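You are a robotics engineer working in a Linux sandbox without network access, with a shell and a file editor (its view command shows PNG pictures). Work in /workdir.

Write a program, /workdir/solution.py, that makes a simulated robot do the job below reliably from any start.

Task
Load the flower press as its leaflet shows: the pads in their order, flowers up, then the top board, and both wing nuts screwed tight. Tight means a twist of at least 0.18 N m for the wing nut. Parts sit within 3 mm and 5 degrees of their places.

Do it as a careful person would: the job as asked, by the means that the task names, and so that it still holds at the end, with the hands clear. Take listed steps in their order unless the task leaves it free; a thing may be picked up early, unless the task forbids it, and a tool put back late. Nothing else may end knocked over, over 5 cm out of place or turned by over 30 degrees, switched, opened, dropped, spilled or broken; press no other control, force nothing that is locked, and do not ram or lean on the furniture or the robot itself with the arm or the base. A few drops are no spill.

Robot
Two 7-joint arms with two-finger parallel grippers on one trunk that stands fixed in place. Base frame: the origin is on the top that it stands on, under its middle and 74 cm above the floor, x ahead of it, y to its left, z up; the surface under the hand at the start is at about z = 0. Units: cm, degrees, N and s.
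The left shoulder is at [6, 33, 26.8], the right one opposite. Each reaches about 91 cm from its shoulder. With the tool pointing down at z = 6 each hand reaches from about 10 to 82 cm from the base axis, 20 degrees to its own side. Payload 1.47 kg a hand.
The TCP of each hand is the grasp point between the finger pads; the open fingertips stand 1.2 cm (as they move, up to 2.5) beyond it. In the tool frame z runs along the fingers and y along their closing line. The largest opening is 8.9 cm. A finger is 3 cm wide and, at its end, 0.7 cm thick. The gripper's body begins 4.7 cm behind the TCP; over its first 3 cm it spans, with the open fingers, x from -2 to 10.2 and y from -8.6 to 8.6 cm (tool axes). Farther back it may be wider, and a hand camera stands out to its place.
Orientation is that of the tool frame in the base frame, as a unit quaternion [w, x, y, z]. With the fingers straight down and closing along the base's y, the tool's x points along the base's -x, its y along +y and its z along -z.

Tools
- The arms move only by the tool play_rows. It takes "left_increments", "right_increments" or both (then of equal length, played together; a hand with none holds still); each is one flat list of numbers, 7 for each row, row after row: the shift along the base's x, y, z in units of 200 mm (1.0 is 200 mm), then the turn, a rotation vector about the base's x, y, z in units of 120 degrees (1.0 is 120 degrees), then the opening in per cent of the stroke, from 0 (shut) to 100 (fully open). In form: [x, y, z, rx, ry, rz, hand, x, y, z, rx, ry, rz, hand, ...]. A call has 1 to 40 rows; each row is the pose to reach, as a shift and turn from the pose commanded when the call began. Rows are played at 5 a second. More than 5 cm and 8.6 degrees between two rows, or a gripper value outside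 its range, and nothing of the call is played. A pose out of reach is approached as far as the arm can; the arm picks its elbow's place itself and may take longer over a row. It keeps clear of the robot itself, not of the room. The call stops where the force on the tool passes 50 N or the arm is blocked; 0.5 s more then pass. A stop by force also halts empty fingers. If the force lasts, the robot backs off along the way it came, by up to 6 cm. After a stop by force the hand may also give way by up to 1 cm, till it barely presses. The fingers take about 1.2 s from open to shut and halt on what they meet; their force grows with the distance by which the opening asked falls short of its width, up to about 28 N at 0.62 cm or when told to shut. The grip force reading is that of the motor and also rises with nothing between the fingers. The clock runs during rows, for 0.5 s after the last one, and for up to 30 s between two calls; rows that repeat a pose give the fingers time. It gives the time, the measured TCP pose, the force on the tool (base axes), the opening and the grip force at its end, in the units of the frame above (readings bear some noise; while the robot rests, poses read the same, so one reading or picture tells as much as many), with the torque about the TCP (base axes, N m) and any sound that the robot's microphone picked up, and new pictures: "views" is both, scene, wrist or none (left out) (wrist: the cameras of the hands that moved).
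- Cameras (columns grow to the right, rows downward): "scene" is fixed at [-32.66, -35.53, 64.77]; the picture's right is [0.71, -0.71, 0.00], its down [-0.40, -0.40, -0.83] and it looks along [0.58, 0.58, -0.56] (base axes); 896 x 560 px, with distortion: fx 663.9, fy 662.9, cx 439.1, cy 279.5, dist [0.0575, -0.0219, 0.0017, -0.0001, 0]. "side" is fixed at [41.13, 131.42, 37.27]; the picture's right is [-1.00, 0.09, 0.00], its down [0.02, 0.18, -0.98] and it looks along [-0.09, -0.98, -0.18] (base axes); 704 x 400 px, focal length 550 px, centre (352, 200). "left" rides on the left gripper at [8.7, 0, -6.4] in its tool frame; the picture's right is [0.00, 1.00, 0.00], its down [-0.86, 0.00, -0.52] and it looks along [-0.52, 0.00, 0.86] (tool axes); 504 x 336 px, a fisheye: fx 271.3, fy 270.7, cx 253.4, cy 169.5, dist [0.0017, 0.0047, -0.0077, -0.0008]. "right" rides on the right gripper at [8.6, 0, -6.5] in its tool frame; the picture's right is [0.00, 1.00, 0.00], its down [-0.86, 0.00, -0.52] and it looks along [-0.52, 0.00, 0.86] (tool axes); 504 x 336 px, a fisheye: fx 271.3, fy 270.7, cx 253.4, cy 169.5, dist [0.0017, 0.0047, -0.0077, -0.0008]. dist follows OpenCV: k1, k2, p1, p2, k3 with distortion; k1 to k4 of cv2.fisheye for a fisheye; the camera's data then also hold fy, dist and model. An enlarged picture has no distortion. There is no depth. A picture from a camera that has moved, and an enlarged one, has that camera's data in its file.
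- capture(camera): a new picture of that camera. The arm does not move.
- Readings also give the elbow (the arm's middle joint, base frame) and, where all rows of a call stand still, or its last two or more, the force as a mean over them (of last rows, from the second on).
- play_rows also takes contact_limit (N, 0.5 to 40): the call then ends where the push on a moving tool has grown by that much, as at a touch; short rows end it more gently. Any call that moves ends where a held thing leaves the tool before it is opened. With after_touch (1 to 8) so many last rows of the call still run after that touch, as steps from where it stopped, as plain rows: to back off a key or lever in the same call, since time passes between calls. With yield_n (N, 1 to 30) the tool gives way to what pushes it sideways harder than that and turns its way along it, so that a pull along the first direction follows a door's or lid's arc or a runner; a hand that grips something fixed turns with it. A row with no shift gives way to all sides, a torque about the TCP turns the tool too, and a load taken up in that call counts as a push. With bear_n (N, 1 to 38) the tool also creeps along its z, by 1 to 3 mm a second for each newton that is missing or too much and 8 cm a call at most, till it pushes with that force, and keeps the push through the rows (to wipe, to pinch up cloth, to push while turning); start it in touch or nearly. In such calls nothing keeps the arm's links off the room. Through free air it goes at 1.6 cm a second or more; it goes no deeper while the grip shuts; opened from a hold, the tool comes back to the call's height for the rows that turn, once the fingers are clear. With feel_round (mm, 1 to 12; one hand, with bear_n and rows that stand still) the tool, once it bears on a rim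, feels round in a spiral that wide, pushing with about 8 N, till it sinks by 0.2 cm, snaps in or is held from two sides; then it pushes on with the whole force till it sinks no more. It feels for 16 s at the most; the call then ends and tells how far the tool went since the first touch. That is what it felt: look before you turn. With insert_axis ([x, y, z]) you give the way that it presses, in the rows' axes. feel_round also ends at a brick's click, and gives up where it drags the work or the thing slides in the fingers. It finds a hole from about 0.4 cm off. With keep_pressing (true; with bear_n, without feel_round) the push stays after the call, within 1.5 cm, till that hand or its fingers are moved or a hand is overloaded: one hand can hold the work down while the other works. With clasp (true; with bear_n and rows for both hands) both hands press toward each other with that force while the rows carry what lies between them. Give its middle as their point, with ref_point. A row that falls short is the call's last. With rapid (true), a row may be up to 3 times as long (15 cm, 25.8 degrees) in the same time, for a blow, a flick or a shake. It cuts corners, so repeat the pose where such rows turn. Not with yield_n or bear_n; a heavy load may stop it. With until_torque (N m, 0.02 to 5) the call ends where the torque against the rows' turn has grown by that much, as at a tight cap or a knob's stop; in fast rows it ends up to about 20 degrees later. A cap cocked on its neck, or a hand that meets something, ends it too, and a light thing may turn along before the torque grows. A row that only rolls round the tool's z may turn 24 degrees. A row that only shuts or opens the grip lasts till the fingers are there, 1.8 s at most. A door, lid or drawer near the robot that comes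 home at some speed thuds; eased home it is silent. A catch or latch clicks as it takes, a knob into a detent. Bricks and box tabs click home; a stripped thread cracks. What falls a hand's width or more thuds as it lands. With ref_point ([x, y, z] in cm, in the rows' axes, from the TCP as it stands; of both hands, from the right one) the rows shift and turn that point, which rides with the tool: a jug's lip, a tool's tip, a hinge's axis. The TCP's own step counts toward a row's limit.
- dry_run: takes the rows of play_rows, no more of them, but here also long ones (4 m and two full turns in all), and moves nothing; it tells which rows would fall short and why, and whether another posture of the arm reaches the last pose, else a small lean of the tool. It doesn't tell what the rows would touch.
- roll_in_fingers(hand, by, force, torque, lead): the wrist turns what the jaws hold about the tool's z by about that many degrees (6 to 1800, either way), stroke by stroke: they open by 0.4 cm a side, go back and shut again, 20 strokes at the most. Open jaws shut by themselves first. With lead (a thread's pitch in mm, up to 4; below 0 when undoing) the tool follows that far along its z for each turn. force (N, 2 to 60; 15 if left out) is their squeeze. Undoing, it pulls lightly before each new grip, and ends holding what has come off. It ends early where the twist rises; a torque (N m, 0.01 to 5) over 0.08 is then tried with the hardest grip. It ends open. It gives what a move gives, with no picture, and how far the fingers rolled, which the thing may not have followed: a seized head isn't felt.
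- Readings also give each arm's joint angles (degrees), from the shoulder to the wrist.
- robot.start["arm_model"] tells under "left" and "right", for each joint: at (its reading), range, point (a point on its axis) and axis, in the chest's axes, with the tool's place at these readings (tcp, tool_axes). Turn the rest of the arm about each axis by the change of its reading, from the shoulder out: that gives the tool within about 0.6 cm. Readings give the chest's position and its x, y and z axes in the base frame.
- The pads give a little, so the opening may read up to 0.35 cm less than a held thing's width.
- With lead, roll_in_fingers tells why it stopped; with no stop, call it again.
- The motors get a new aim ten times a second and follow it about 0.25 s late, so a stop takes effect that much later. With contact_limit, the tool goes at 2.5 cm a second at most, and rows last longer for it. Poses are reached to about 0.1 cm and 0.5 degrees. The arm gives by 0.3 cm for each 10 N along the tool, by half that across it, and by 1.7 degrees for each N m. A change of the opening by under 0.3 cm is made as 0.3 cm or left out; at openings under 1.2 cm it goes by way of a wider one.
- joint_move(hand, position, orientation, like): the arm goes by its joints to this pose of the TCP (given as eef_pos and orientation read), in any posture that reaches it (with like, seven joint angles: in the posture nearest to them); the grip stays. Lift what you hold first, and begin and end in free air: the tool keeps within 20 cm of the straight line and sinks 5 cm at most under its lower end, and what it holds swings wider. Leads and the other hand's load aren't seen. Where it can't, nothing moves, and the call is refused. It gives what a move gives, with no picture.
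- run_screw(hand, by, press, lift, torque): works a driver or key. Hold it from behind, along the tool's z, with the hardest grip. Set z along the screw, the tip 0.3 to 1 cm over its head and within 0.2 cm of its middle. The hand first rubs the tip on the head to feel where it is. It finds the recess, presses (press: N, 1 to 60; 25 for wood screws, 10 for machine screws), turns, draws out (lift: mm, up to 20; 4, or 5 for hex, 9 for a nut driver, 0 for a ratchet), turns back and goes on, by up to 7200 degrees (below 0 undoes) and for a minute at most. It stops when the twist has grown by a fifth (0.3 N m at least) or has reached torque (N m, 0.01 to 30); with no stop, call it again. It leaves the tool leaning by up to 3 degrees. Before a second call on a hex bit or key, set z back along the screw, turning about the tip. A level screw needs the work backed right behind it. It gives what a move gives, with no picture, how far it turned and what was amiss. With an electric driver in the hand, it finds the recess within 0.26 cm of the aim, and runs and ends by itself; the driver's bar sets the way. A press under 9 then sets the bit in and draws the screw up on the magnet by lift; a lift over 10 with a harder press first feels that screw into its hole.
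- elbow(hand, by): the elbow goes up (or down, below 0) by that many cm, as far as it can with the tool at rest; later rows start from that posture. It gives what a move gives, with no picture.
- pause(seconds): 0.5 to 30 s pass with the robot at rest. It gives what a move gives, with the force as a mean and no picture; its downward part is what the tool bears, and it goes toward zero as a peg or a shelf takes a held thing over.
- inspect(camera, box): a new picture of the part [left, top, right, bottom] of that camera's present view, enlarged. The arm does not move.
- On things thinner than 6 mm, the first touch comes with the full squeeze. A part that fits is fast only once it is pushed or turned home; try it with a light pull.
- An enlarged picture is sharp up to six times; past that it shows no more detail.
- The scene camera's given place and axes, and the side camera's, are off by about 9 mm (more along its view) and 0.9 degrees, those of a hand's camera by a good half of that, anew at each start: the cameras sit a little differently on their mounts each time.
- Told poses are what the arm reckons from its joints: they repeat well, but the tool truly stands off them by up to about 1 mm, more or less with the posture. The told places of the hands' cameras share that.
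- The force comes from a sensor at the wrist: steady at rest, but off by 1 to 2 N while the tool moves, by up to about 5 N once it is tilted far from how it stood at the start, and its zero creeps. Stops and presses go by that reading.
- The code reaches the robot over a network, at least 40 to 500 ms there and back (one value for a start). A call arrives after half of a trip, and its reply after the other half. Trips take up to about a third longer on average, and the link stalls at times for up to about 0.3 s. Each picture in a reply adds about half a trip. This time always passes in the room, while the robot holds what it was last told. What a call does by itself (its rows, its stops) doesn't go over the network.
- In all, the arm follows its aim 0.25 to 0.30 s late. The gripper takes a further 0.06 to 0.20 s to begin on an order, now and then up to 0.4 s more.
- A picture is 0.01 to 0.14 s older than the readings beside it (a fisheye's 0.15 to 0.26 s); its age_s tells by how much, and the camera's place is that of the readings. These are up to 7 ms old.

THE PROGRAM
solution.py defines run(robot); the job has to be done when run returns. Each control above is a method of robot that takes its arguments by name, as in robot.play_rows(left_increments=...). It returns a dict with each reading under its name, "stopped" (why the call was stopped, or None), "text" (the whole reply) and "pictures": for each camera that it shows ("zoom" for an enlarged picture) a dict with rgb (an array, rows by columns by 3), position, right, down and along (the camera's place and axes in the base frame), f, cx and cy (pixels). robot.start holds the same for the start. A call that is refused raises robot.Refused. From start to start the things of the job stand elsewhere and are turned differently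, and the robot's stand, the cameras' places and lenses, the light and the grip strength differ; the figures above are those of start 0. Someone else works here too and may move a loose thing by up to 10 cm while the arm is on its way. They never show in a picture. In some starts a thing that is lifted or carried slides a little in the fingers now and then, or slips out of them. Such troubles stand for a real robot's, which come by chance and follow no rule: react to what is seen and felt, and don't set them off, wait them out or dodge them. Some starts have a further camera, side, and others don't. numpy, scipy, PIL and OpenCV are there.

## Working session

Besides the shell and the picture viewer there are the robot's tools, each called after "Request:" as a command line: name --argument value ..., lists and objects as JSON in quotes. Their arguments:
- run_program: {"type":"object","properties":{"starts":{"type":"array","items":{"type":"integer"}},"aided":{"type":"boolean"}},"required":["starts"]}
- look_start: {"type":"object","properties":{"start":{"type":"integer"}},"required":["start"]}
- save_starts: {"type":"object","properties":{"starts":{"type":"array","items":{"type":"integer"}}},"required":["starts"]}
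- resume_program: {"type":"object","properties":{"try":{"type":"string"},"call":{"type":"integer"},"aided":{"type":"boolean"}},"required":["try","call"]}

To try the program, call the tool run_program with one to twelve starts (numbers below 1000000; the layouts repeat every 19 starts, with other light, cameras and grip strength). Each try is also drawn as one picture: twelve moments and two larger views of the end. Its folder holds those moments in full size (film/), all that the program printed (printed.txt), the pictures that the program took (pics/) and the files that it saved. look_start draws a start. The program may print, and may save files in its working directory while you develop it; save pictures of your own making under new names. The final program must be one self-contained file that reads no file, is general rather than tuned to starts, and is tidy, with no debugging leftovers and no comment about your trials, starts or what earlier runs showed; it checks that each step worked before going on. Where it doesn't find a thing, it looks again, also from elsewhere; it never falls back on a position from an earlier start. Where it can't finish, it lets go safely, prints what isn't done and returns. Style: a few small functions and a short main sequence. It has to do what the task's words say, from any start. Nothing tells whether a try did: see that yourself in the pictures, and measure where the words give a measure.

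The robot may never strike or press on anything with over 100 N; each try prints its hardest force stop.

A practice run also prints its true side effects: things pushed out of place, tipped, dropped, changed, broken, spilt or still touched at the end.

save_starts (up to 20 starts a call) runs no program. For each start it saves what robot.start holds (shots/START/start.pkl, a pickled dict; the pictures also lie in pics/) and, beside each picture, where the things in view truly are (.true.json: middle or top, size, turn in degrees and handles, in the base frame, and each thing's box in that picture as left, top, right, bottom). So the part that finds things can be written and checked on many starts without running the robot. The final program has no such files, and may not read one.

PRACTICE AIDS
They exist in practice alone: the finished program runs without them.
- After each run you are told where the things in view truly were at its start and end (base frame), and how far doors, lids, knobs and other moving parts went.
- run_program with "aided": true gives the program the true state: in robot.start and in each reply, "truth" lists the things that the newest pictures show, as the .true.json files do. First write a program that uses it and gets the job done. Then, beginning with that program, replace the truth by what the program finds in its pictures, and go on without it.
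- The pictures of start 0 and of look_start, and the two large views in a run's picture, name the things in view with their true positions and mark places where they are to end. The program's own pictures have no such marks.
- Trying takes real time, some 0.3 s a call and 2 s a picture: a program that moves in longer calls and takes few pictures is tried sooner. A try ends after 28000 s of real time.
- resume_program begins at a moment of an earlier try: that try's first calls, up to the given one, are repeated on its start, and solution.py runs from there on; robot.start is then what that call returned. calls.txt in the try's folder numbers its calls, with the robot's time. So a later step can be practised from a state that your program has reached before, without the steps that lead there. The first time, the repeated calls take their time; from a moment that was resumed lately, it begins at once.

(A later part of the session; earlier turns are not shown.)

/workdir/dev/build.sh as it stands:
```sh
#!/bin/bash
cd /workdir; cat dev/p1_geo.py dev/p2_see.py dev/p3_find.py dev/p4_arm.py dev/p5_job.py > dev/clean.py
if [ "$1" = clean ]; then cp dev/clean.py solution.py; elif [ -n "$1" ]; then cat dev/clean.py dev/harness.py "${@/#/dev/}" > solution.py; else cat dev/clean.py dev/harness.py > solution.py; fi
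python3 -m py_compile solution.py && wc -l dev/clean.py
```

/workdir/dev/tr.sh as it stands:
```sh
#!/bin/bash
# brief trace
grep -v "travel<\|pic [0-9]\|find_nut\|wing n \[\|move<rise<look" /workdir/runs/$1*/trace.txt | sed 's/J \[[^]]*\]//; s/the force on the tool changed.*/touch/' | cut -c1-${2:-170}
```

```bash
cd /workdir/dev; ./tr.sh 046_start88 220
```

```text
dict(start=88,layers=2,press=(34.0,-16.9,0,1),mount=[0.39,0.42,-0.85,0.18,0,-0.38],skip=2,steps=1)
254.2 appraise_press [3.3s] 2 0.84 press [ 34.03 -16.9    4.  ] y1 t0 F err [-0.07  0.2  -0.  ] y-0.3 t0
279.8 survey [17.4s] mount [ 0.39  0.42 -0.85  0.18  0.   -0.38] layers 2
      press [ 34.03 -16.9    4.  ] y1 t0 F err [-0.07  0.2  -0.  ] y-0.3 t0
      top bo [33.66 -3.02  1.37] y7 t0 err [-0.04  0.08 -0.03] y-0.1 t0
      cornfl [ 33.4  -10.65   0.42] y2 t179 err [-0.    0.15 -0.08] y0.0 t180
      plain  [33.19 27.05  1.26] y-1 t0 err [-0.01  0.05 -0.04] y-0.2 t0
      dog ro [33.   18.09  1.25] y-1 t0 err [ 0.    0.09 -0.05] y-0.3 t0
279.8 plan [0.1s] cornflower pad none
279.8 plan [0.1s] cornflower pad none
279.8 plan [0.5s] cornflower pad none
279.8 plan [0.1s] cornflower pad left grasp [  0.    -0.03  -2.42 179.39   3.19   0.02] w0.0 goal [ 29.4  -10.65   0.87] y2 t179
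   . 283.4 l move<rise<approach<drag [15.92 -9.24 13.99] yaw 200 lean 0 F [0.1 0.3 0. ] Mz 0.00 gap 7.57   
   . 285.8 l grip<approach<drag<relocate [15.93 -9.25 14.  ] yaw 200 lean 0 F [ 0.3 -0.1 -0.3] Mz -0.01 gap 0.00   
291.0 look_again [0.2s] cornfl [ 33.35 -10.68   0.45] y2 t180 F err [-0.05  0.12 -0.05] y-0.0 t180
   . 295.7 l feel<approach<drag<relocate [ 33.33 -10.59   6.29] yaw -0 lean 1 F [ 0.1  0.  -0.1] Mz 0.01 gap 0.00   
   . 298.2 l feel<drag<relocate<set_aside [ 33.36 -10.69   3.35] yaw -0 lean 1 F [ 0.5 -0.3  0.7] Mz 0.01 gap 0.00  row 8 (left hand): touch
   . 301.1 l drag<relocate<set_aside<load [ 29.5  -10.69   3.34] yaw 0 lean 0 F [1.3 0.  2.4] Mz 0.01 gap 0.00   
   . 302.6 l grip<release<drag<relocate [ 29.44 -10.74   3.42] yaw 0 lean 0 F [ 0.3 -0.1  4.6] Mz 0.00 gap 1.77   
   . 304.5 l move<rise<release<drag [ 29.35 -10.61  13.85] yaw 0 lean 0 F [ 0.4 -0.1 -0.3] Mz 0.00 gap 1.79   
304.5 load [1.9s] ==> False {'name': 'cornflower pad'}
335.9 appraise_press [3.6s] 2 0.75 press [ 34.04 -16.91   4.  ] y1 t0 F err [-0.06  0.19 -0.  ] y-0.3 t0
362.1 survey [17.4s] mount [ 0.39  0.42 -0.85  0.18  0.   -0.38] layers 2
      press [ 34.04 -16.91   4.  ] y1 t0 F err [-0.06  0.19 -0.  ] y-0.3 t0
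      top bo [33.66 -3.04  1.36] y7 t0 err [-0.04  0.06 -0.04] y-0.0 t0
      plain  [33.22 27.06  1.26] y-1 t0 err [ 0.02  0.06 -0.04] y-0.2 t0
      cornfl [29.53 -9.93  0.43] y-2 t180 err [-0.07  0.17 -0.07] y0.0 t180
      dog ro [33.02 18.1   1.28] y-1 t1 err [ 0.02  0.1  -0.02] y-0.3 t0
362.1 plan [0.2s] cornflower pad none
362.1 plan [0.1s] cornflower pad none
362.1 plan [0.6s] cornflower pad left grasp [ -6.5   -0.    -1.38 180.     0.     0.  ] w5.6 goal [31.5   8.    1.73] y0 t180
   . 366.6 l move<rise<approach<pick [16.15 -9.81 13.99] yaw 217 lean 0 F [ 0.2  0.  -0.3] Mz 0.00 gap 1.79   
   . 368.5 l grip<approach<pick<relocate [16.16 -9.81 13.99] yaw 217 lean 0 F [ 0.1 -0.2 -0.3] Mz 0.00 gap 6.99   
373.6 look_again [0.1s] cornfl [29.49 -9.97  0.45] y-2 t180 F err [-0.11  0.13 -0.05] y-0.1 t180
   . 378.7 l feel<approach<pick<relocate [22.99 -9.72  5.27] yaw -2 lean 0 F [ 0.3  0.1 -0.1] Mz 0.00 gap 6.99   
   . 380.8 l feel<pick<relocate<set_aside [23.01 -9.76  2.27] yaw -2 lean 0 F [0.2 0.1 0. ] Mz 0.01 gap 6.99   
   . 382.5 l grip<close_on<pick<relocate [22.99 -9.74  2.25] yaw -2 lean 0 F [-0.1  0.2  0.3] Mz 0.05 gap 5.59   
   . 384.4 l move<rise<pick<relocate [23.   -9.76 13.57] yaw -2 lean 0 F [ 0.3 -0.1 -0.7] Mz 0.00 gap 5.59   
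   . 385.8 l move<relocate<set_aside<load [30.04 -9.73 13.51] yaw -2 lean 0 F [-0.3  0.3 -0.5] Mz 0.00 gap 5.59   
   . 393.3 l feel<put<relocate<set_aside [25.    7.94  3.06] yaw -0 lean 0 F [0.3 0.5 0.5] Mz 0.04 gap 5.59  row 23 (left hand): touch
   . 394.8 l grip<release<put<relocate [25.    7.93  3.05] yaw -0 lean 0 F [ 0.4  0.  -0.1] Mz 0.00 gap 7.44   
   . 396.7 l move<rise<release<put [24.99  8.02 14.04] yaw -0 lean 0 F [ 0.4 -0.1 -0.3] Mz -0.01 gap 7.44   
396.7 load [2.0s] ==> False {'name': 'cornflower pad'}
428.6 appraise_press [3.8s] 2 0.78 press [ 34.04 -16.93   4.  ] y1 t0 F err [-0.06  0.17 -0.  ] y-0.2 t0
454.6 survey [17.2s] mount [ 0.39  0.42 -0.85  0.18  0.   -0.38] layers 2
      press [ 34.04 -16.93   4.  ] y1 t0 F err [-0.06  0.17 -0.  ] y-0.2 t0
      top bo [33.64 -3.01  1.38] y7 t0 err [-0.06  0.09 -0.02] y-0.2 t0
      cornfl [31.55  7.99  1.24] y-0 t180 err [-0.05  0.09 -0.06] y-0.3 t180
      plain  [33.2  27.06  1.27] y-1 t0 err [-0.    0.06 -0.03] y-0.2 t0
      dog ro [33.   18.08  1.26] y-1 t0 err [ 0.    0.08 -0.04] y-0.3 t0
454.6 plan [0.2s] cornflower pad none
454.6 plan [0.1s] cornflower pad left grasp [  2.3   -0.    -1.38 180.     0.     0.  ] w5.6 goal [31.55  7.99  1.69] y-0 t180
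   . 458.4 l move<rise<approach<pick [15.74 -9.57 13.97] yaw 202 lean 0 F [ 0.3  0.  -0.1] Mz 0.00 gap 7.44   
   . 459.8 l grip<approach<pick<turn_over [15.74 -9.57 13.96] yaw 202 lean 0 F [ 0.3  0.1 -0.3] Mz 0.00 gap 7.05   
464.7 look_again [0.1s] cornfl [31.5   7.97  1.25] y-0 t180 F err [-0.1   0.07 -0.05] y-0.4 t180
   . 469.4 l feel<approach<pick<turn_over [33.79  8.    6.07] yaw -1 lean 0 F [ 0.2 -0.1  0.3] Mz 0.00 gap 7.05   
   . 471.5 l feel<pick<turn_over<load [33.82  8.    3.09] yaw -1 lean 0 F [ 0.3 -0.1 -0.2] Mz 0.00 gap 7.05   
   . 473.6 l grip<close_on<pick<turn_over [33.78  7.91  3.09] yaw -1 lean 0 F [ 0.3 -0.2  0.1] Mz 0.02 gap 5.59   
   . 476.2 l move<rise<pick<turn_over [33.8   7.97 21.8 ] yaw -1 lean 0 F [ 0.2 -0.2 -0.3] Mz 0.00 gap 5.59   
   . 480.6 r grip<turn_over<load [ 51.57 -33.04  49.84] yaw -0 lean 10 F [ 0.5 -0.3 -0.3] Mz 0.03 gap 8.89   
   . 489.1 r feel<turn_over<load [34.7  -1.65 23.  ] yaw 0 lean 90 F [ 0.5  0.1 -0.3] Mz 0.12 gap 8.89   
   . 491.0 r grip<close_on<turn_over<load [34.7  -1.68 23.01] yaw 0 lean 90 F [ 0.2 -0.1  0.3] Mz 0.10 gap 5.59   
   . 492.7 l grip<turn_over<load [39.31  1.66 22.98] yaw 270 lean 90 F [-3.1 -1.   2.3] Mz 0.44 gap 8.89   
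   . 494.5 l move<turn_over<load [39.35  9.72 22.99] yaw 270 lean 90 F [-3.  -1.   2.2] Mz 0.44 gap 8.89   
   . 517.0 r feel<put<turn_over<load [33.8   8.02  3.01] yaw -0 lean 0 F [ 0.4 -0.6  0.4] Mz 0.01 gap 5.59  row 40 (right hand): touch
   . 518.5 r grip<release<put<turn_over [33.8   8.02  3.  ] yaw -0 lean 0 F [ 0.4 -0.1 -0.6] Mz 0.01 gap 7.41   
   . 520.4 r move<rise<release<put [33.79  8.   14.01] yaw -0 lean 0 F [ 0.6  0.1 -0.9] Mz 0.01 gap 7.36   
520.4 load [1.2s] ==> False {'name': 'cornflower pad'}
549.6 appraise_press [3.4s] 2 0.80 press [ 34.04 -16.91   4.  ] y1 t0 F err [-0.06  0.19 -0.  ] y-0.2 t0
575.2 survey [17.6s] mount [ 0.39  0.42 -0.85  0.18  0.   -0.38] layers 2
      press [ 34.04 -16.91   4.  ] y1 t0 F err [-0.06  0.19 -0.  ] y-0.2 t0
      top bo [33.65 -3.01  1.37] y7 t0 err [-0.05  0.09 -0.03] y-0.2 t0
      plain  [33.19 27.06  1.24] y-1 t0 err [-0.01  0.06 -0.06] y-0.2 t0
      dog ro [33.   18.07  1.25] y-1 t0 err [ 0.    0.07 -0.05] y-0.3 t0
      cornfl [31.36  8.1   1.24] y-180 t0 err [-0.04  0.1  -0.06] y0.0 t0
575.2 plan [0.6s] cornflower pad left grasp [ 0.    0.    2.28 -0.    0.    0.  ] w5.6 goal [ 34.04 -16.91   2.5 ] y1 t0
   . 578.0 l move<rise<approach<pick [16.39 -9.4  14.03] yaw 216 lean 0 F [0.1 0.  0.1] Mz -0.01 gap 8.89   
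   . 579.5 l grip<approach<pick<load [16.39 -9.4  14.03] yaw 216 lean 0 F [ 0.2  0.2 -0.1] Mz 0.00 gap 6.99   
583.3 look_again [0.2s] cornfl [31.41  8.14  1.25] y180 t0 F err [ 0.01  0.14 -0.05] y-0.0 t0
   . 588.1 l feel<approach<pick<load [31.46  8.13  6.03] yaw 180 lean 0 F [0.2 0.  0. ] Mz -0.01 gap 6.99   
   . 590.2 l feel<pick<load [31.41  8.17  3.09] yaw 180 lean 0 F [-0.1  0.3 -0.1] Mz 0.00 gap 6.99   
   . 591.7 l grip<close_on<pick<load [31.42  8.17  3.11] yaw 180 lean 0 F [0.4 0.5 1.1] Mz 0.03 gap 5.59   
   . 593.4 l move<rise<pick<load [31.41  8.17 11.57] yaw 180 lean 0 F [ 0.2  0.2 -0.4] Mz 0.00 gap 5.59   
   . 602.0 l move<thread_slab [ 34.01 -17.01  11.55] yaw 1 lean 0 F [ 0.6  0.2 -0.1] Mz -0.01 gap 5.59   
   . 603.1 l move<lower_onto<thread_slab [ 33.99 -17.01  10.79] yaw 1 lean 0 F [-0.1 -0.3 -0.5] Mz 0.00 gap 5.59   
   . 607.4 l feel<lower_onto<thread_slab [ 34.   -17.05   4.82] yaw 1 lean 0 F [0.2 0.5 1.4] Mz -0.02 gap 5.59  row 16 (left hand): touch
607.4 thread_slab [0.2s] True grip [ 0.01 -0.01  2.27 -0.19  0.07  0.06] press press [ 33.99 -17.     4.  ] y1 t0 F err [-0.11  0.1  -0.  ] y-0.3 t0
   . 608.9 l grip<release<load [ 34.01 -17.04   4.81] yaw 1 lean 0 F [0.  0.3 0.1] Mz 0.00 gap 7.36   
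   . 610.6 l move<rise<release<load [ 34.02 -17.    13.97] yaw 1 lean 0 F [ 0.1  0.3 -0.2] Mz 0.00 gap 7.36   
613.2 appraise_press [0.2s] 3 0.92 press [ 33.97 -16.98   4.  ] y1 t0 F err [-0.13  0.12  0.  ] y-0.4 t0
613.2 load [1.3s] ==> True {'name': 'cornflower pad'}
Not done: clock cap
clock 613.2 cpu 77
```

View /workdir/runs/046_start88/film.png

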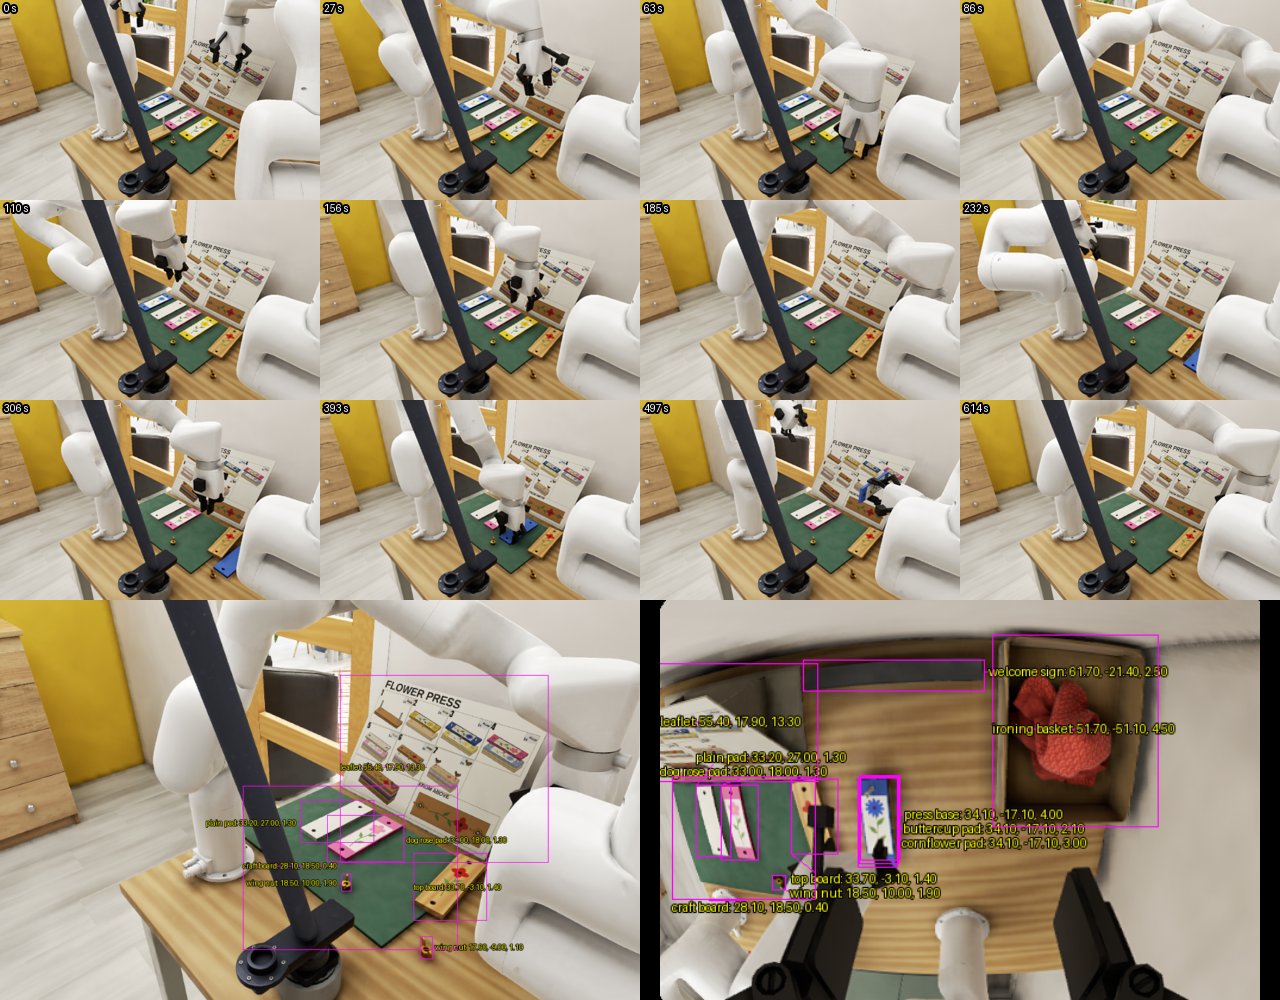

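```bash
cd /workdir/dev; for s in 84 87 90 91; do echo "=== $s"; ./tr.sh 044_start$s 170 | grep -B7 "met something" | grep -v "grip<\|move<rise"; done; echo === 83; ./tr.sh 044_start83 170 | grep -B8 -A12 "not to be seen" | grep -v "grip<\|move<rise"; echo === 77;  ./tr.sh 044_start77 170 | grep -B16 -A14 "not in sight" | grep -v "grip<\|move<rise"
```

```text
=== 84
      top bo [36.97  8.    1.35] y-107 t3 err [-0.03  0.1   0.15] y-0.4 t4
337.0 plan [0.2s] dog rose pad left grasp [ 0.    0.    2.56 -0.    0.    0.  ] w5.6 goal [ 30.32 -12.16   3.4 ] y11 t0
343.5 look_again [0.1s] dog ro [28.12 -4.69  1.36] y14 t7 err [0.02 0.01 0.16] y0.4 t7
   . 347.6 l feel<approach<pick<load [28.02 -5.22  6.44] yaw 15 lean 7 F [ 0.1  0.7 -0.4] Mz -0.01 gap 6.96   
   . 349.5 l feel<pick<load [28.09 -5.21  4.98] yaw 15 lean 7 F [0.3 0.6 0.7] Mz 0.00 gap 6.96  row 6 (left hand): touch
Setback: the hand met something over the dog rose pad
=== 87
      butter [33.58  7.99  1.24] y-1 t1 err [-0.02 -0.21 -0.06] y-0.5 t0
300.9 plan [0.6s] buttercup pad left grasp [ 0.    0.    2.28 -0.    0.    0.  ] w5.6 goal [ 33.98 -24.1    1.6 ] y30 t0
307.8 look_again [0.2s] butter [33.59  8.    1.25] y-1 t0 F err [-0.01 -0.2  -0.05] y-0.3 t0
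   . 312.3 l feel<approach<pick<load [33.62  8.    6.11] yaw -2 lean 0 F [ 0.  -0.5  0. ] Mz 0.01 gap 7.03   
   . 314.6 l feel<pick<load [33.64  7.97  3.49] yaw -1 lean 0 F [-0.2  0.   1.7] Mz 0.01 gap 7.03  row 6 (left hand): touch
Setback: the hand met something over the buttercup pad
=== 90
414.4 appraise_press [0.2s] 4 0.88 press [ 30.09 -14.1    4.  ] y-0 t0 F err [ 0.09 -0.   -0.  ] y-0.2 t0
414.4 load [1.4s] ==> True {'name': 'dog rose pad'}
414.4 plan [1.2s] plain pad left grasp [ 0.    0.    2.28 -0.    0.    0.  ] w5.6 goal [ 30.09 -14.1    4.3 ] y-0 t0
423.4 look_again [0.2s] plain  [33.63 37.1   1.25] y1 t0 F err [ 0.03 -0.1  -0.05] y0.3 t0
   . 428.1 l feel<approach<pick<load [33.63 37.12  6.08] yaw 1 lean 0 F [ 0.4 -0.1 -0.1] Mz 0.00 gap 6.95   
   . 430.4 l feel<pick<load [33.64 37.11  3.55] yaw 1 lean 0 F [ 0.7 -0.1  0.4] Mz -0.02 gap 6.95  row 6 (left hand): touch
Setback: the hand met something over the plain pad
=== 91
525.8 appraise_press [0.2s] 5 0.90 press [ 29.88 -13.99   4.  ] y1 t0 F err [-0.12  0.21 -0.  ] y0.1 t0
525.8 load [1.7s] ==> True {'name': 'plain pad'}
525.8 plan [0.7s] top board left grasp [ 0.    0.    2.28 -0.    0.    0.  ] w5.6 goal [ 29.88 -13.99   5.2 ] y1 t0
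532.6 look_again [0.1s] top bo [37.61  5.53  1.04] y80 t3 err [-0.09  0.03 -0.06] y-0.1 t3
   . 537.4 l feel<approach<pick<load [37.62  5.27  5.71] yaw 80 lean 3 F [-0.4 -0.4  0.6] Mz 0.01 gap 6.95   
   . 539.7 l feel<pick<load [37.59  5.43  3.17] yaw 80 lean 3 F [-0.2 -0.4  0.7] Mz 0.02 gap 6.95  row 6 (left hand): touch
Setback: the hand met something over the top board
=== 83
   . 992.7 l stroke<start_nut [ 38.58 -26.92   9.61] yaw 90 lean 0 F [-0.2 -1.   0.4] Mz -0.02 gap 4.79   
   . 997.5 l stroke<start_nut [ 38.43 -27.03   9.61] yaw 270 lean 0 F [-3.3 -1.3  2.9] Mz 0.02 gap 1.79   
   . 998.3 l move<start_nut [ 38.54 -26.81   9.75] yaw 270 lean 0 F [-0.3  0.  -2.8] Mz -0.03 gap 1.79   
   . 999.1 l move<start_nut [ 38.6  -26.96   9.63] yaw 270 lean 0 F [ 0.9 -2.5 -0.3] Mz 0.00 gap 1.79   
Setback: the press is not to be seen as it should be
1034.4 appraise_press [2.4s] 6 0.34 press [ 32.78 -22.8    4.  ] y-31 t0 F err [-1.32 -1.9  -0.  ] y21.8 t0
1034.4 appraise_press [2.8s] 6 0.84 press [ 34.11 -20.93   4.  ] y-53 t0 F err [ 0.01 -0.03 -0.  ] y0.1 t0
1058.2 survey [17.4s] mount [-0.15  0.41 -0.58  0.33 -0.01 -0.17] layers 6
      press [ 34.11 -20.93   4.  ] y-53 t0 F err [ 0.01 -0.03 -0.  ] y0.1 t0
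   . 1073.7 l feel<grip_nut<start_nut [ 38.66 -26.87   9.58] yaw -85 lean 0 F [-0.1 -0.9  0.3] Mz -0.01 gap 4.79   
   . 1079.0 l stroke<start_nut [ 38.69 -26.87   9.62] yaw 95 lean 0 F [-0.7 -1.2  0.2] Mz -0.02 gap 4.79   
=== 77
131.3 plan [0.7s] buttercup pad left grasp [ 0.    0.    2.28 -0.    0.    0.  ] w5.6 goal [ 32.03 -16.12   1.6 ] y-0 t0
142.1 look_again [0.2s] butter [38.   18.82  1.25] y-1 t0 F err [-0.1  -0.08 -0.05] y-0.5 t0
   . 147.0 l feel<approach<pick<load [38.06 18.84  6.04] yaw -1 lean 0 F [ 0.3  0.3 -0.4] Mz 0.01 gap 7.00   
   . 149.2 l feel<pick<load [38.   18.84  3.1 ] yaw -1 lean 0 F [ 0.1  0.4 -0.6] Mz 0.00 gap 7.00   
   . 160.4 l move<thread_slab [ 31.92 -16.05  11.49] yaw -0 lean 0 F [ 0.2  0.3 -1. ] Mz 0.01 gap 5.60   
   . 161.6 l move<lower_onto<thread_slab [ 31.94 -16.08  10.76] yaw -0 lean 0 F [ 0.1  0.3 -1. ] Mz 0.01 gap 5.60   
   . 166.6 l feel<lower_onto<thread_slab [ 31.94 -16.14   3.89] yaw -0 lean 0 F [0.2 0.1 0.2] Mz 0.02 gap 5.60  row 19 (left hand): touch
166.6 thread_slab [0.5s] True grip [ 0.    0.05  2.2  -0.15  0.13 -0.12] press press [ 31.9  -16.18   4.  ] y-0 t0 F err [-0.1  -0.08 -0.  ] y-0.5 t0
172.9 appraise_press [0.2s] 2 0.90 press [ 31.95 -16.14   4.  ] y-0 t0 F err [-0.05 -0.04  0.  ] y-0.3 t0
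172.9 load [1.7s] ==> True {'name': 'buttercup pad'}
Setback: the cornflower pad is not in sight
211.5 appraise_press [3.6s] 2 0.72 press [ 32.05 -16.12   4.  ] y-1 t0 F err [ 0.05 -0.02  0.  ] y-0.6 t0
247.9 survey [27.7s] mount [ 0.46  0.11 -0.74  0.   -0.38  0.39] layers 2
      press [ 32.05 -16.12   4.  ] y-1 t0 F err [ 0.05 -0.02  0.  ] y-0.6 t0
      top bo [38.01  9.89  1.41] y-0 t0 err [ 0.01 -0.01  0.01] y-0.4 t0
      cornfl [38.3  46.03  1.26] y-0 t2 err [-0.    0.13 -0.04] y-0.2 t0
      dog ro [17.8  -1.82  0.49] y170 t0 err [-0.   -0.02 -0.01] y-0.2 t0
      plain  [38.19 36.92  1.29] y-0 t1 err [-0.01  0.02 -0.01] y-0.4 t0
247.9 plan [0.6s] cornflower pad left grasp [ 0.    0.    2.28 -0.    0.    0.  ] w5.6 goal [ 32.05 -16.12   2.5 ] y-1 t0
258.9 look_again [0.2s] cornfl [38.27 45.87  1.25] y-1 t0 F err [-0.03 -0.03 -0.05] y-0.6 t0
```

```bash
cd /workdir/dev; for s in 87 90 91; do echo "=== $s"; ./tr.sh 044_start$s 150 | grep -B24 -A16 "met something" | grep -v "   \. "; done; echo; ./tr.sh 044_start83 150 | awk '$1=="." && $2>960 && $2<1003' | head -40
```

```text
=== 87
233.8 look_again [0.2s] butter [33.63  8.    1.25] y-1 t0 F err [-0.07 -0.2  -0.05] y-0.7 t0
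Setback: stopped in row 4 (left hand): the held thing left the tool; the commanded pose is now the measured one
274.9 appraise_press [4.3s] 1 0.67 press [ 33.98 -24.1    4.  ] y30 t0 F err [-0.12 -0.1  -0.  ] y-0.3 t0
300.9 survey [16.0s] mount [-0.61 -0.23  0.27  0.13  0.21  0.31] layers 1
      press [ 33.98 -24.1    4.  ] y30 t0 F err [-0.12 -0.1  -0.  ] y-0.3 t0
      plain  [33.78 26.14  1.18] y-0 t1 err [ 0.08 -0.26 -0.12] y-0.5 t0
      cornfl [33.84 35.1   1.16] y-1 t1 err [ 0.14 -0.3  -0.14] y-0.9 t0
      top bo [29.64 -7.32  1.24] y77 t4 err [-0.06 -0.22  0.04] y-0.6 t4
      dog ro [33.74 17.16  1.22] y-0 t1 err [ 0.04 -0.24 -0.08] y-0.4 t0
      butter [33.58  7.99  1.24] y-1 t1 err [-0.02 -0.21 -0.06] y-0.5 t0
300.9 plan [0.6s] buttercup pad left grasp [ 0.    0.    2.28 -0.    0.    0.  ] w5.6 goal [ 33.98 -24.1    1.6 ] y30 t0
307.8 look_again [0.2s] butter [33.59  8.    1.25] y-1 t0 F err [-0.01 -0.2  -0.05] y-0.3 t0
Setback: the hand met something over the buttercup pad
343.3 appraise_press [4.1s] 1 0.72 press [ 33.94 -24.02   4.  ] y30 t0 F err [-0.16 -0.02 -0.  ] y0.2 t0
371.6 survey [17.0s] mount [-0.61 -0.23  0.27  0.13  0.21  0.31] layers 1
      press [ 33.94 -24.02   4.  ] y30 t0 F err [-0.16 -0.02 -0.  ] y0.2 t0
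      plain  [33.75 26.11  1.29] y-0 t1 err [ 0.05 -0.29 -0.01] y-0.4 t0
      cornfl [33.8  35.06  1.3 ] y-0 t0 err [ 0.1  -0.34  0.  ] y-0.2 t0
      dog ro [33.72 17.15  1.28] y-0 t1 err [ 0.02 -0.25 -0.02] y-0.5 t0
      top bo [29.61 -7.3   1.34] y77 t4 err [-0.09 -0.2   0.14] y-0.7 t4
      butter [28.4   7.04  1.33] y-2 t1 err [ 0.   -0.16  0.03] y-0.7 t0
371.6 plan [0.8s] buttercup pad left grasp [ 0.    0.    2.28 -0.    0.    0.  ] w5.6 goal [ 33.94 -24.02   1.6 ] y30 t0
378.8 look_again [0.2s] butter [28.4   7.    1.25] y-2 t0 F err [-0.   -0.2  -0.05] y-0.6 t0
=== 90
      plain  [33.68 37.13  1.22] y1 t0 err [ 0.08 -0.07 -0.08] y0.3 t0
      dog ro [32.21 -1.47  1.68] y-1 t12 err [ 0.11 -0.07 -0.02] y-0.3 t11
      top bo [30.98  3.22  1.2 ] y37 t4 err [ 0.08 -0.08 -0.  ] y0.2 t4
380.8 plan [0.7s] dog rose pad left grasp [ 0.    0.    2.28 -0.    0.    0.  ] w5.6 goal [ 30.09 -14.05   3.4 ] y-0 t0
388.3 look_again [0.1s] dog ro [32.15 -1.5   1.58] y-1 t10 err [ 0.05 -0.1  -0.12] y-0.3 t11
408.7 thread_slab [0.2s] True grip [-0.01  0.19  2.24 -0.36 -0.16  0.1 ] press press [ 30.05 -14.13   4.  ] y-0 t0 F err [ 0.05 -0.03  0.  ] y-0.3 t0
414.4 appraise_press [0.2s] 4 0.88 press [ 30.09 -14.1    4.  ] y-0 t0 F err [ 0.09 -0.   -0.  ] y-0.2 t0
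414.4 load [1.4s] ==> True {'name': 'dog rose pad'}
414.4 plan [1.2s] plain pad left grasp [ 0.    0.    2.28 -0.    0.    0.  ] w5.6 goal [ 30.09 -14.1    4.3 ] y-0 t0
423.4 look_again [0.2s] plain  [33.63 37.1   1.25] y1 t0 F err [ 0.03 -0.1  -0.05] y0.3 t0
Setback: the hand met something over the plain pad
461.1 appraise_press [3.3s] 4 0.75 press [ 30.08 -14.01   4.  ] y-0 t0 F err [ 0.08  0.09 -0.  ] y-0.3 t0
488.4 survey [17.4s] mount [-0.19 -0.09  0.2   0.3  -0.41  0.19] layers 4
      press [ 30.08 -14.01   4.  ] y-0 t0 F err [ 0.08  0.09 -0.  ] y-0.3 t0
      top bo [30.98  3.25  1.17] y37 t5 err [ 0.08 -0.05 -0.03] y0.2 t4
      plain  [30.75 43.43  1.27] y2 t0 err [ 0.05 -0.07 -0.03] y0.4 t0
488.4 plan [0.8s] plain pad left grasp [ 0.    0.    2.28 -0.    0.    0.  ] w5.6 goal [ 30.08 -14.01   4.3 ] y-0 t0
496.9 look_again [0.2s] plain  [30.69 43.42  1.25] y2 t0 F err [-0.01 -0.08 -0.05] y0.4 t0
=== 91
487.5 appraise_press [0.2s] 4 0.96 press [ 29.85 -14.03   4.  ] y1 t0 F err [-0.15  0.17 -0.  ] y-0.0 t0
487.5 load [1.3s] ==> True {'name': 'dog rose pad'}
487.5 plan [0.7s] plain pad left grasp [ 0.    0.    2.28 -0.    0.    0.  ] w5.6 goal [ 29.85 -14.03   4.3 ] y1 t0
496.8 look_again [0.2s] plain  [38.52 41.46  1.25] y-0 t0 F err [-0.18  0.06 -0.05] y-0.1 t0
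520.1 thread_slab [0.5s] True grip [ 0.09 -0.06  2.41 -0.11 -0.04  0.09] press press [ 29.87 -14.03   4.  ] y1 t0 F err [-0.13  0.17 -0.  ] y-0.1 t0
525.8 appraise_press [0.2s] 5 0.90 press [ 29.88 -13.99   4.  ] y1 t0 F err [-0.12  0.21 -0.  ] y0.1 t0
525.8 load [1.7s] ==> True {'name': 'plain pad'}
525.8 plan [0.7s] top board left grasp [ 0.    0.    2.28 -0.    0.    0.  ] w5.6 goal [ 29.88 -13.99   5.2 ] y1 t0
532.6 look_again [0.1s] top bo [37.61  5.53  1.04] y80 t3 err [-0.09  0.03 -0.06] y-0.1 t3
Setback: the hand met something over the top board
569.0 appraise_press [2.2s] 5 0.84 press [ 29.92 -13.87   4.  ] y1 t0 F err [-0.08  0.33 -0.  ] y0.1 t0
592.5 survey [15.6s] mount [ 0.29  0.07 -0.07 -0.48  0.04 -0.14] layers 5
      press [ 29.92 -13.87   4.  ] y1 t0 F err [-0.08  0.33 -0.  ] y0.1 t0
      top bo [40.99 -0.58  0.54] y88 t1 err [-0.11  0.22 -0.06] y-0.2 t0
592.5 plan [0.5s] top board left grasp [ 0.    0.    2.28 -0.    0.    0.  ] w5.6 goal [ 29.92 -13.87   5.2 ] y1 t0
602.2 look_again [0.1s] top bo [41.05 -0.73  0.6 ] y88 t0 F err [-0.05  0.07 -0.  ] y-0.3 t0
Setback: stopped in row 4 (left hand): the held thing left the tool; the commanded pose is now the measured one

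   . 960.7 l grip<stroke<start_nut [ 38.62 -26.97   9.65] yaw 90 lean 0 F [ 0.2 -0.7  0.3] Mz 0.00 gap 1.79   
   . 963.7 l stroke<start_nut [ 38.55 -26.99   9.56] yaw 270 lean 0 F [-1.8 -1.9  2.2] Mz -0.01 gap 1.79   
   . 964.9 l grip<stroke<start_nut [ 38.57 -26.88   9.47] yaw 270 lean 0 F [-0.1 -1.   0.1] Mz -0.01 gap 4.79   
   . 967.3 l stroke<start_nut [ 38.6  -26.92   9.6 ] yaw 90 lean 0 F [-0.2 -0.9  0.1] Mz -0.01 gap 4.79   
   . 969.0 l grip<stroke<start_nut [ 38.56 -26.93   9.6 ] yaw 90 lean 0 F [-1.8 -0.5  0.3] Mz -0.01 gap 1.79   
   . 972.0 l stroke<start_nut [ 38.62 -26.97   9.53] yaw 270 lean 0 F [ 0.4 -2.9  1.5] Mz -0.01 gap 1.79   
   . 973.4 l grip<stroke<start_nut [ 38.6  -26.94   9.43] yaw 270 lean 0 F [-0.2 -0.9  0.1] Mz -0.01 gap 4.79   
   . 975.7 l stroke<start_nut [ 38.58 -26.92   9.6 ] yaw 90 lean 0 F [-0.1 -0.7  0. ] Mz -0.01 gap 4.79   
   . 977.3 l grip<stroke<start_nut [ 38.6  -26.92   9.6 ] yaw 90 lean 0 F [ 0.  -0.8  0.2] Mz -0.01 gap 1.79   
   . 980.7 l stroke<start_nut [ 38.52 -26.96   9.57] yaw 270 lean 0 F [-1.8 -2.6  2.8] Mz 0.03 gap 1.79   
   . 982.2 l grip<stroke<start_nut [ 38.59 -26.91   9.47] yaw 270 lean 0 F [-0.1 -0.9 -0.1] Mz -0.01 gap 4.79   
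   . 984.5 l stroke<start_nut [ 38.57 -26.86   9.6 ] yaw 90 lean 0 F [-0.5 -1.   0.6] Mz -0.01 gap 4.79   
   . 986.0 l grip<stroke<start_nut [ 38.55 -26.95   9.66] yaw 90 lean 0 F [-1.6 -0.3  0.9] Mz -0.01 gap 1.79   
   . 989.0 l stroke<start_nut [ 38.81 -26.84   9.6 ] yaw 270 lean 0 F [0.2 2.4 3.5] Mz 0.01 gap 1.79   
   . 990.5 l grip<stroke<start_nut [ 38.58 -26.92   9.5 ] yaw 270 lean 0 F [-0.5 -0.5  0.4] Mz -0.01 gap 4.79   
   . 992.7 l stroke<start_nut [ 38.58 -26.92   9.61] yaw 90 lean 0 F [-0.2 -1.   0.4] Mz -0.02 gap 4.79   
   . 994.5 l grip<stroke<start_nut [ 38.64 -26.94   9.67] yaw 90 lean 0 F [ 1.1 -1.2  0.9] Mz -0.01 gap 1.79   
   . 997.5 l stroke<start_nut [ 38.43 -27.03   9.61] yaw 270 lean 0 F [-3.3 -1.3  2.9] Mz 0.02 gap 1.79   
   . 998.3 l move<start_nut [ 38.54 -26.81   9.75] yaw 270 lean 0 F [-0.3  0.  -2.8] Mz -0.03 gap 1.79   
   . 999.1 l move<start_nut [ 38.6  -26.96   9.63] yaw 270 lean 0 F [ 0.9 -2.5 -0.3] Mz 0.00 gap 1.79   
   . 1000.6 l grip<release<start_nut [ 38.59 -26.93   9.58] yaw 270 lean 0 F [-0.3 -1.2  0.2] Mz -0.01 gap 4.79   
   . 1001.6 l move<rise<release<start_nut [ 38.59 -26.86  13.97] yaw 270 lean 0 F [-0.3 -0.8  0.2] Mz -0.01 gap 4.79   
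```

```bash
cd /workdir/dev; mkdir -p bak46; cp p?_*.py bak46/; ./build.sh recheck.py; cat recheck.py
```

```text
1289 dev/clean.py

# ======== measure how much further the first nut turns once the second is tight (development only)
_old_tighten = tighten
def tighten(bench, end):
    done = _old_tighten(bench, end=end)
    if done and end == 1:
        print('RECHECK')
        with suppress(Setback): _old_tighten(bench, end=-1)
    return done
```

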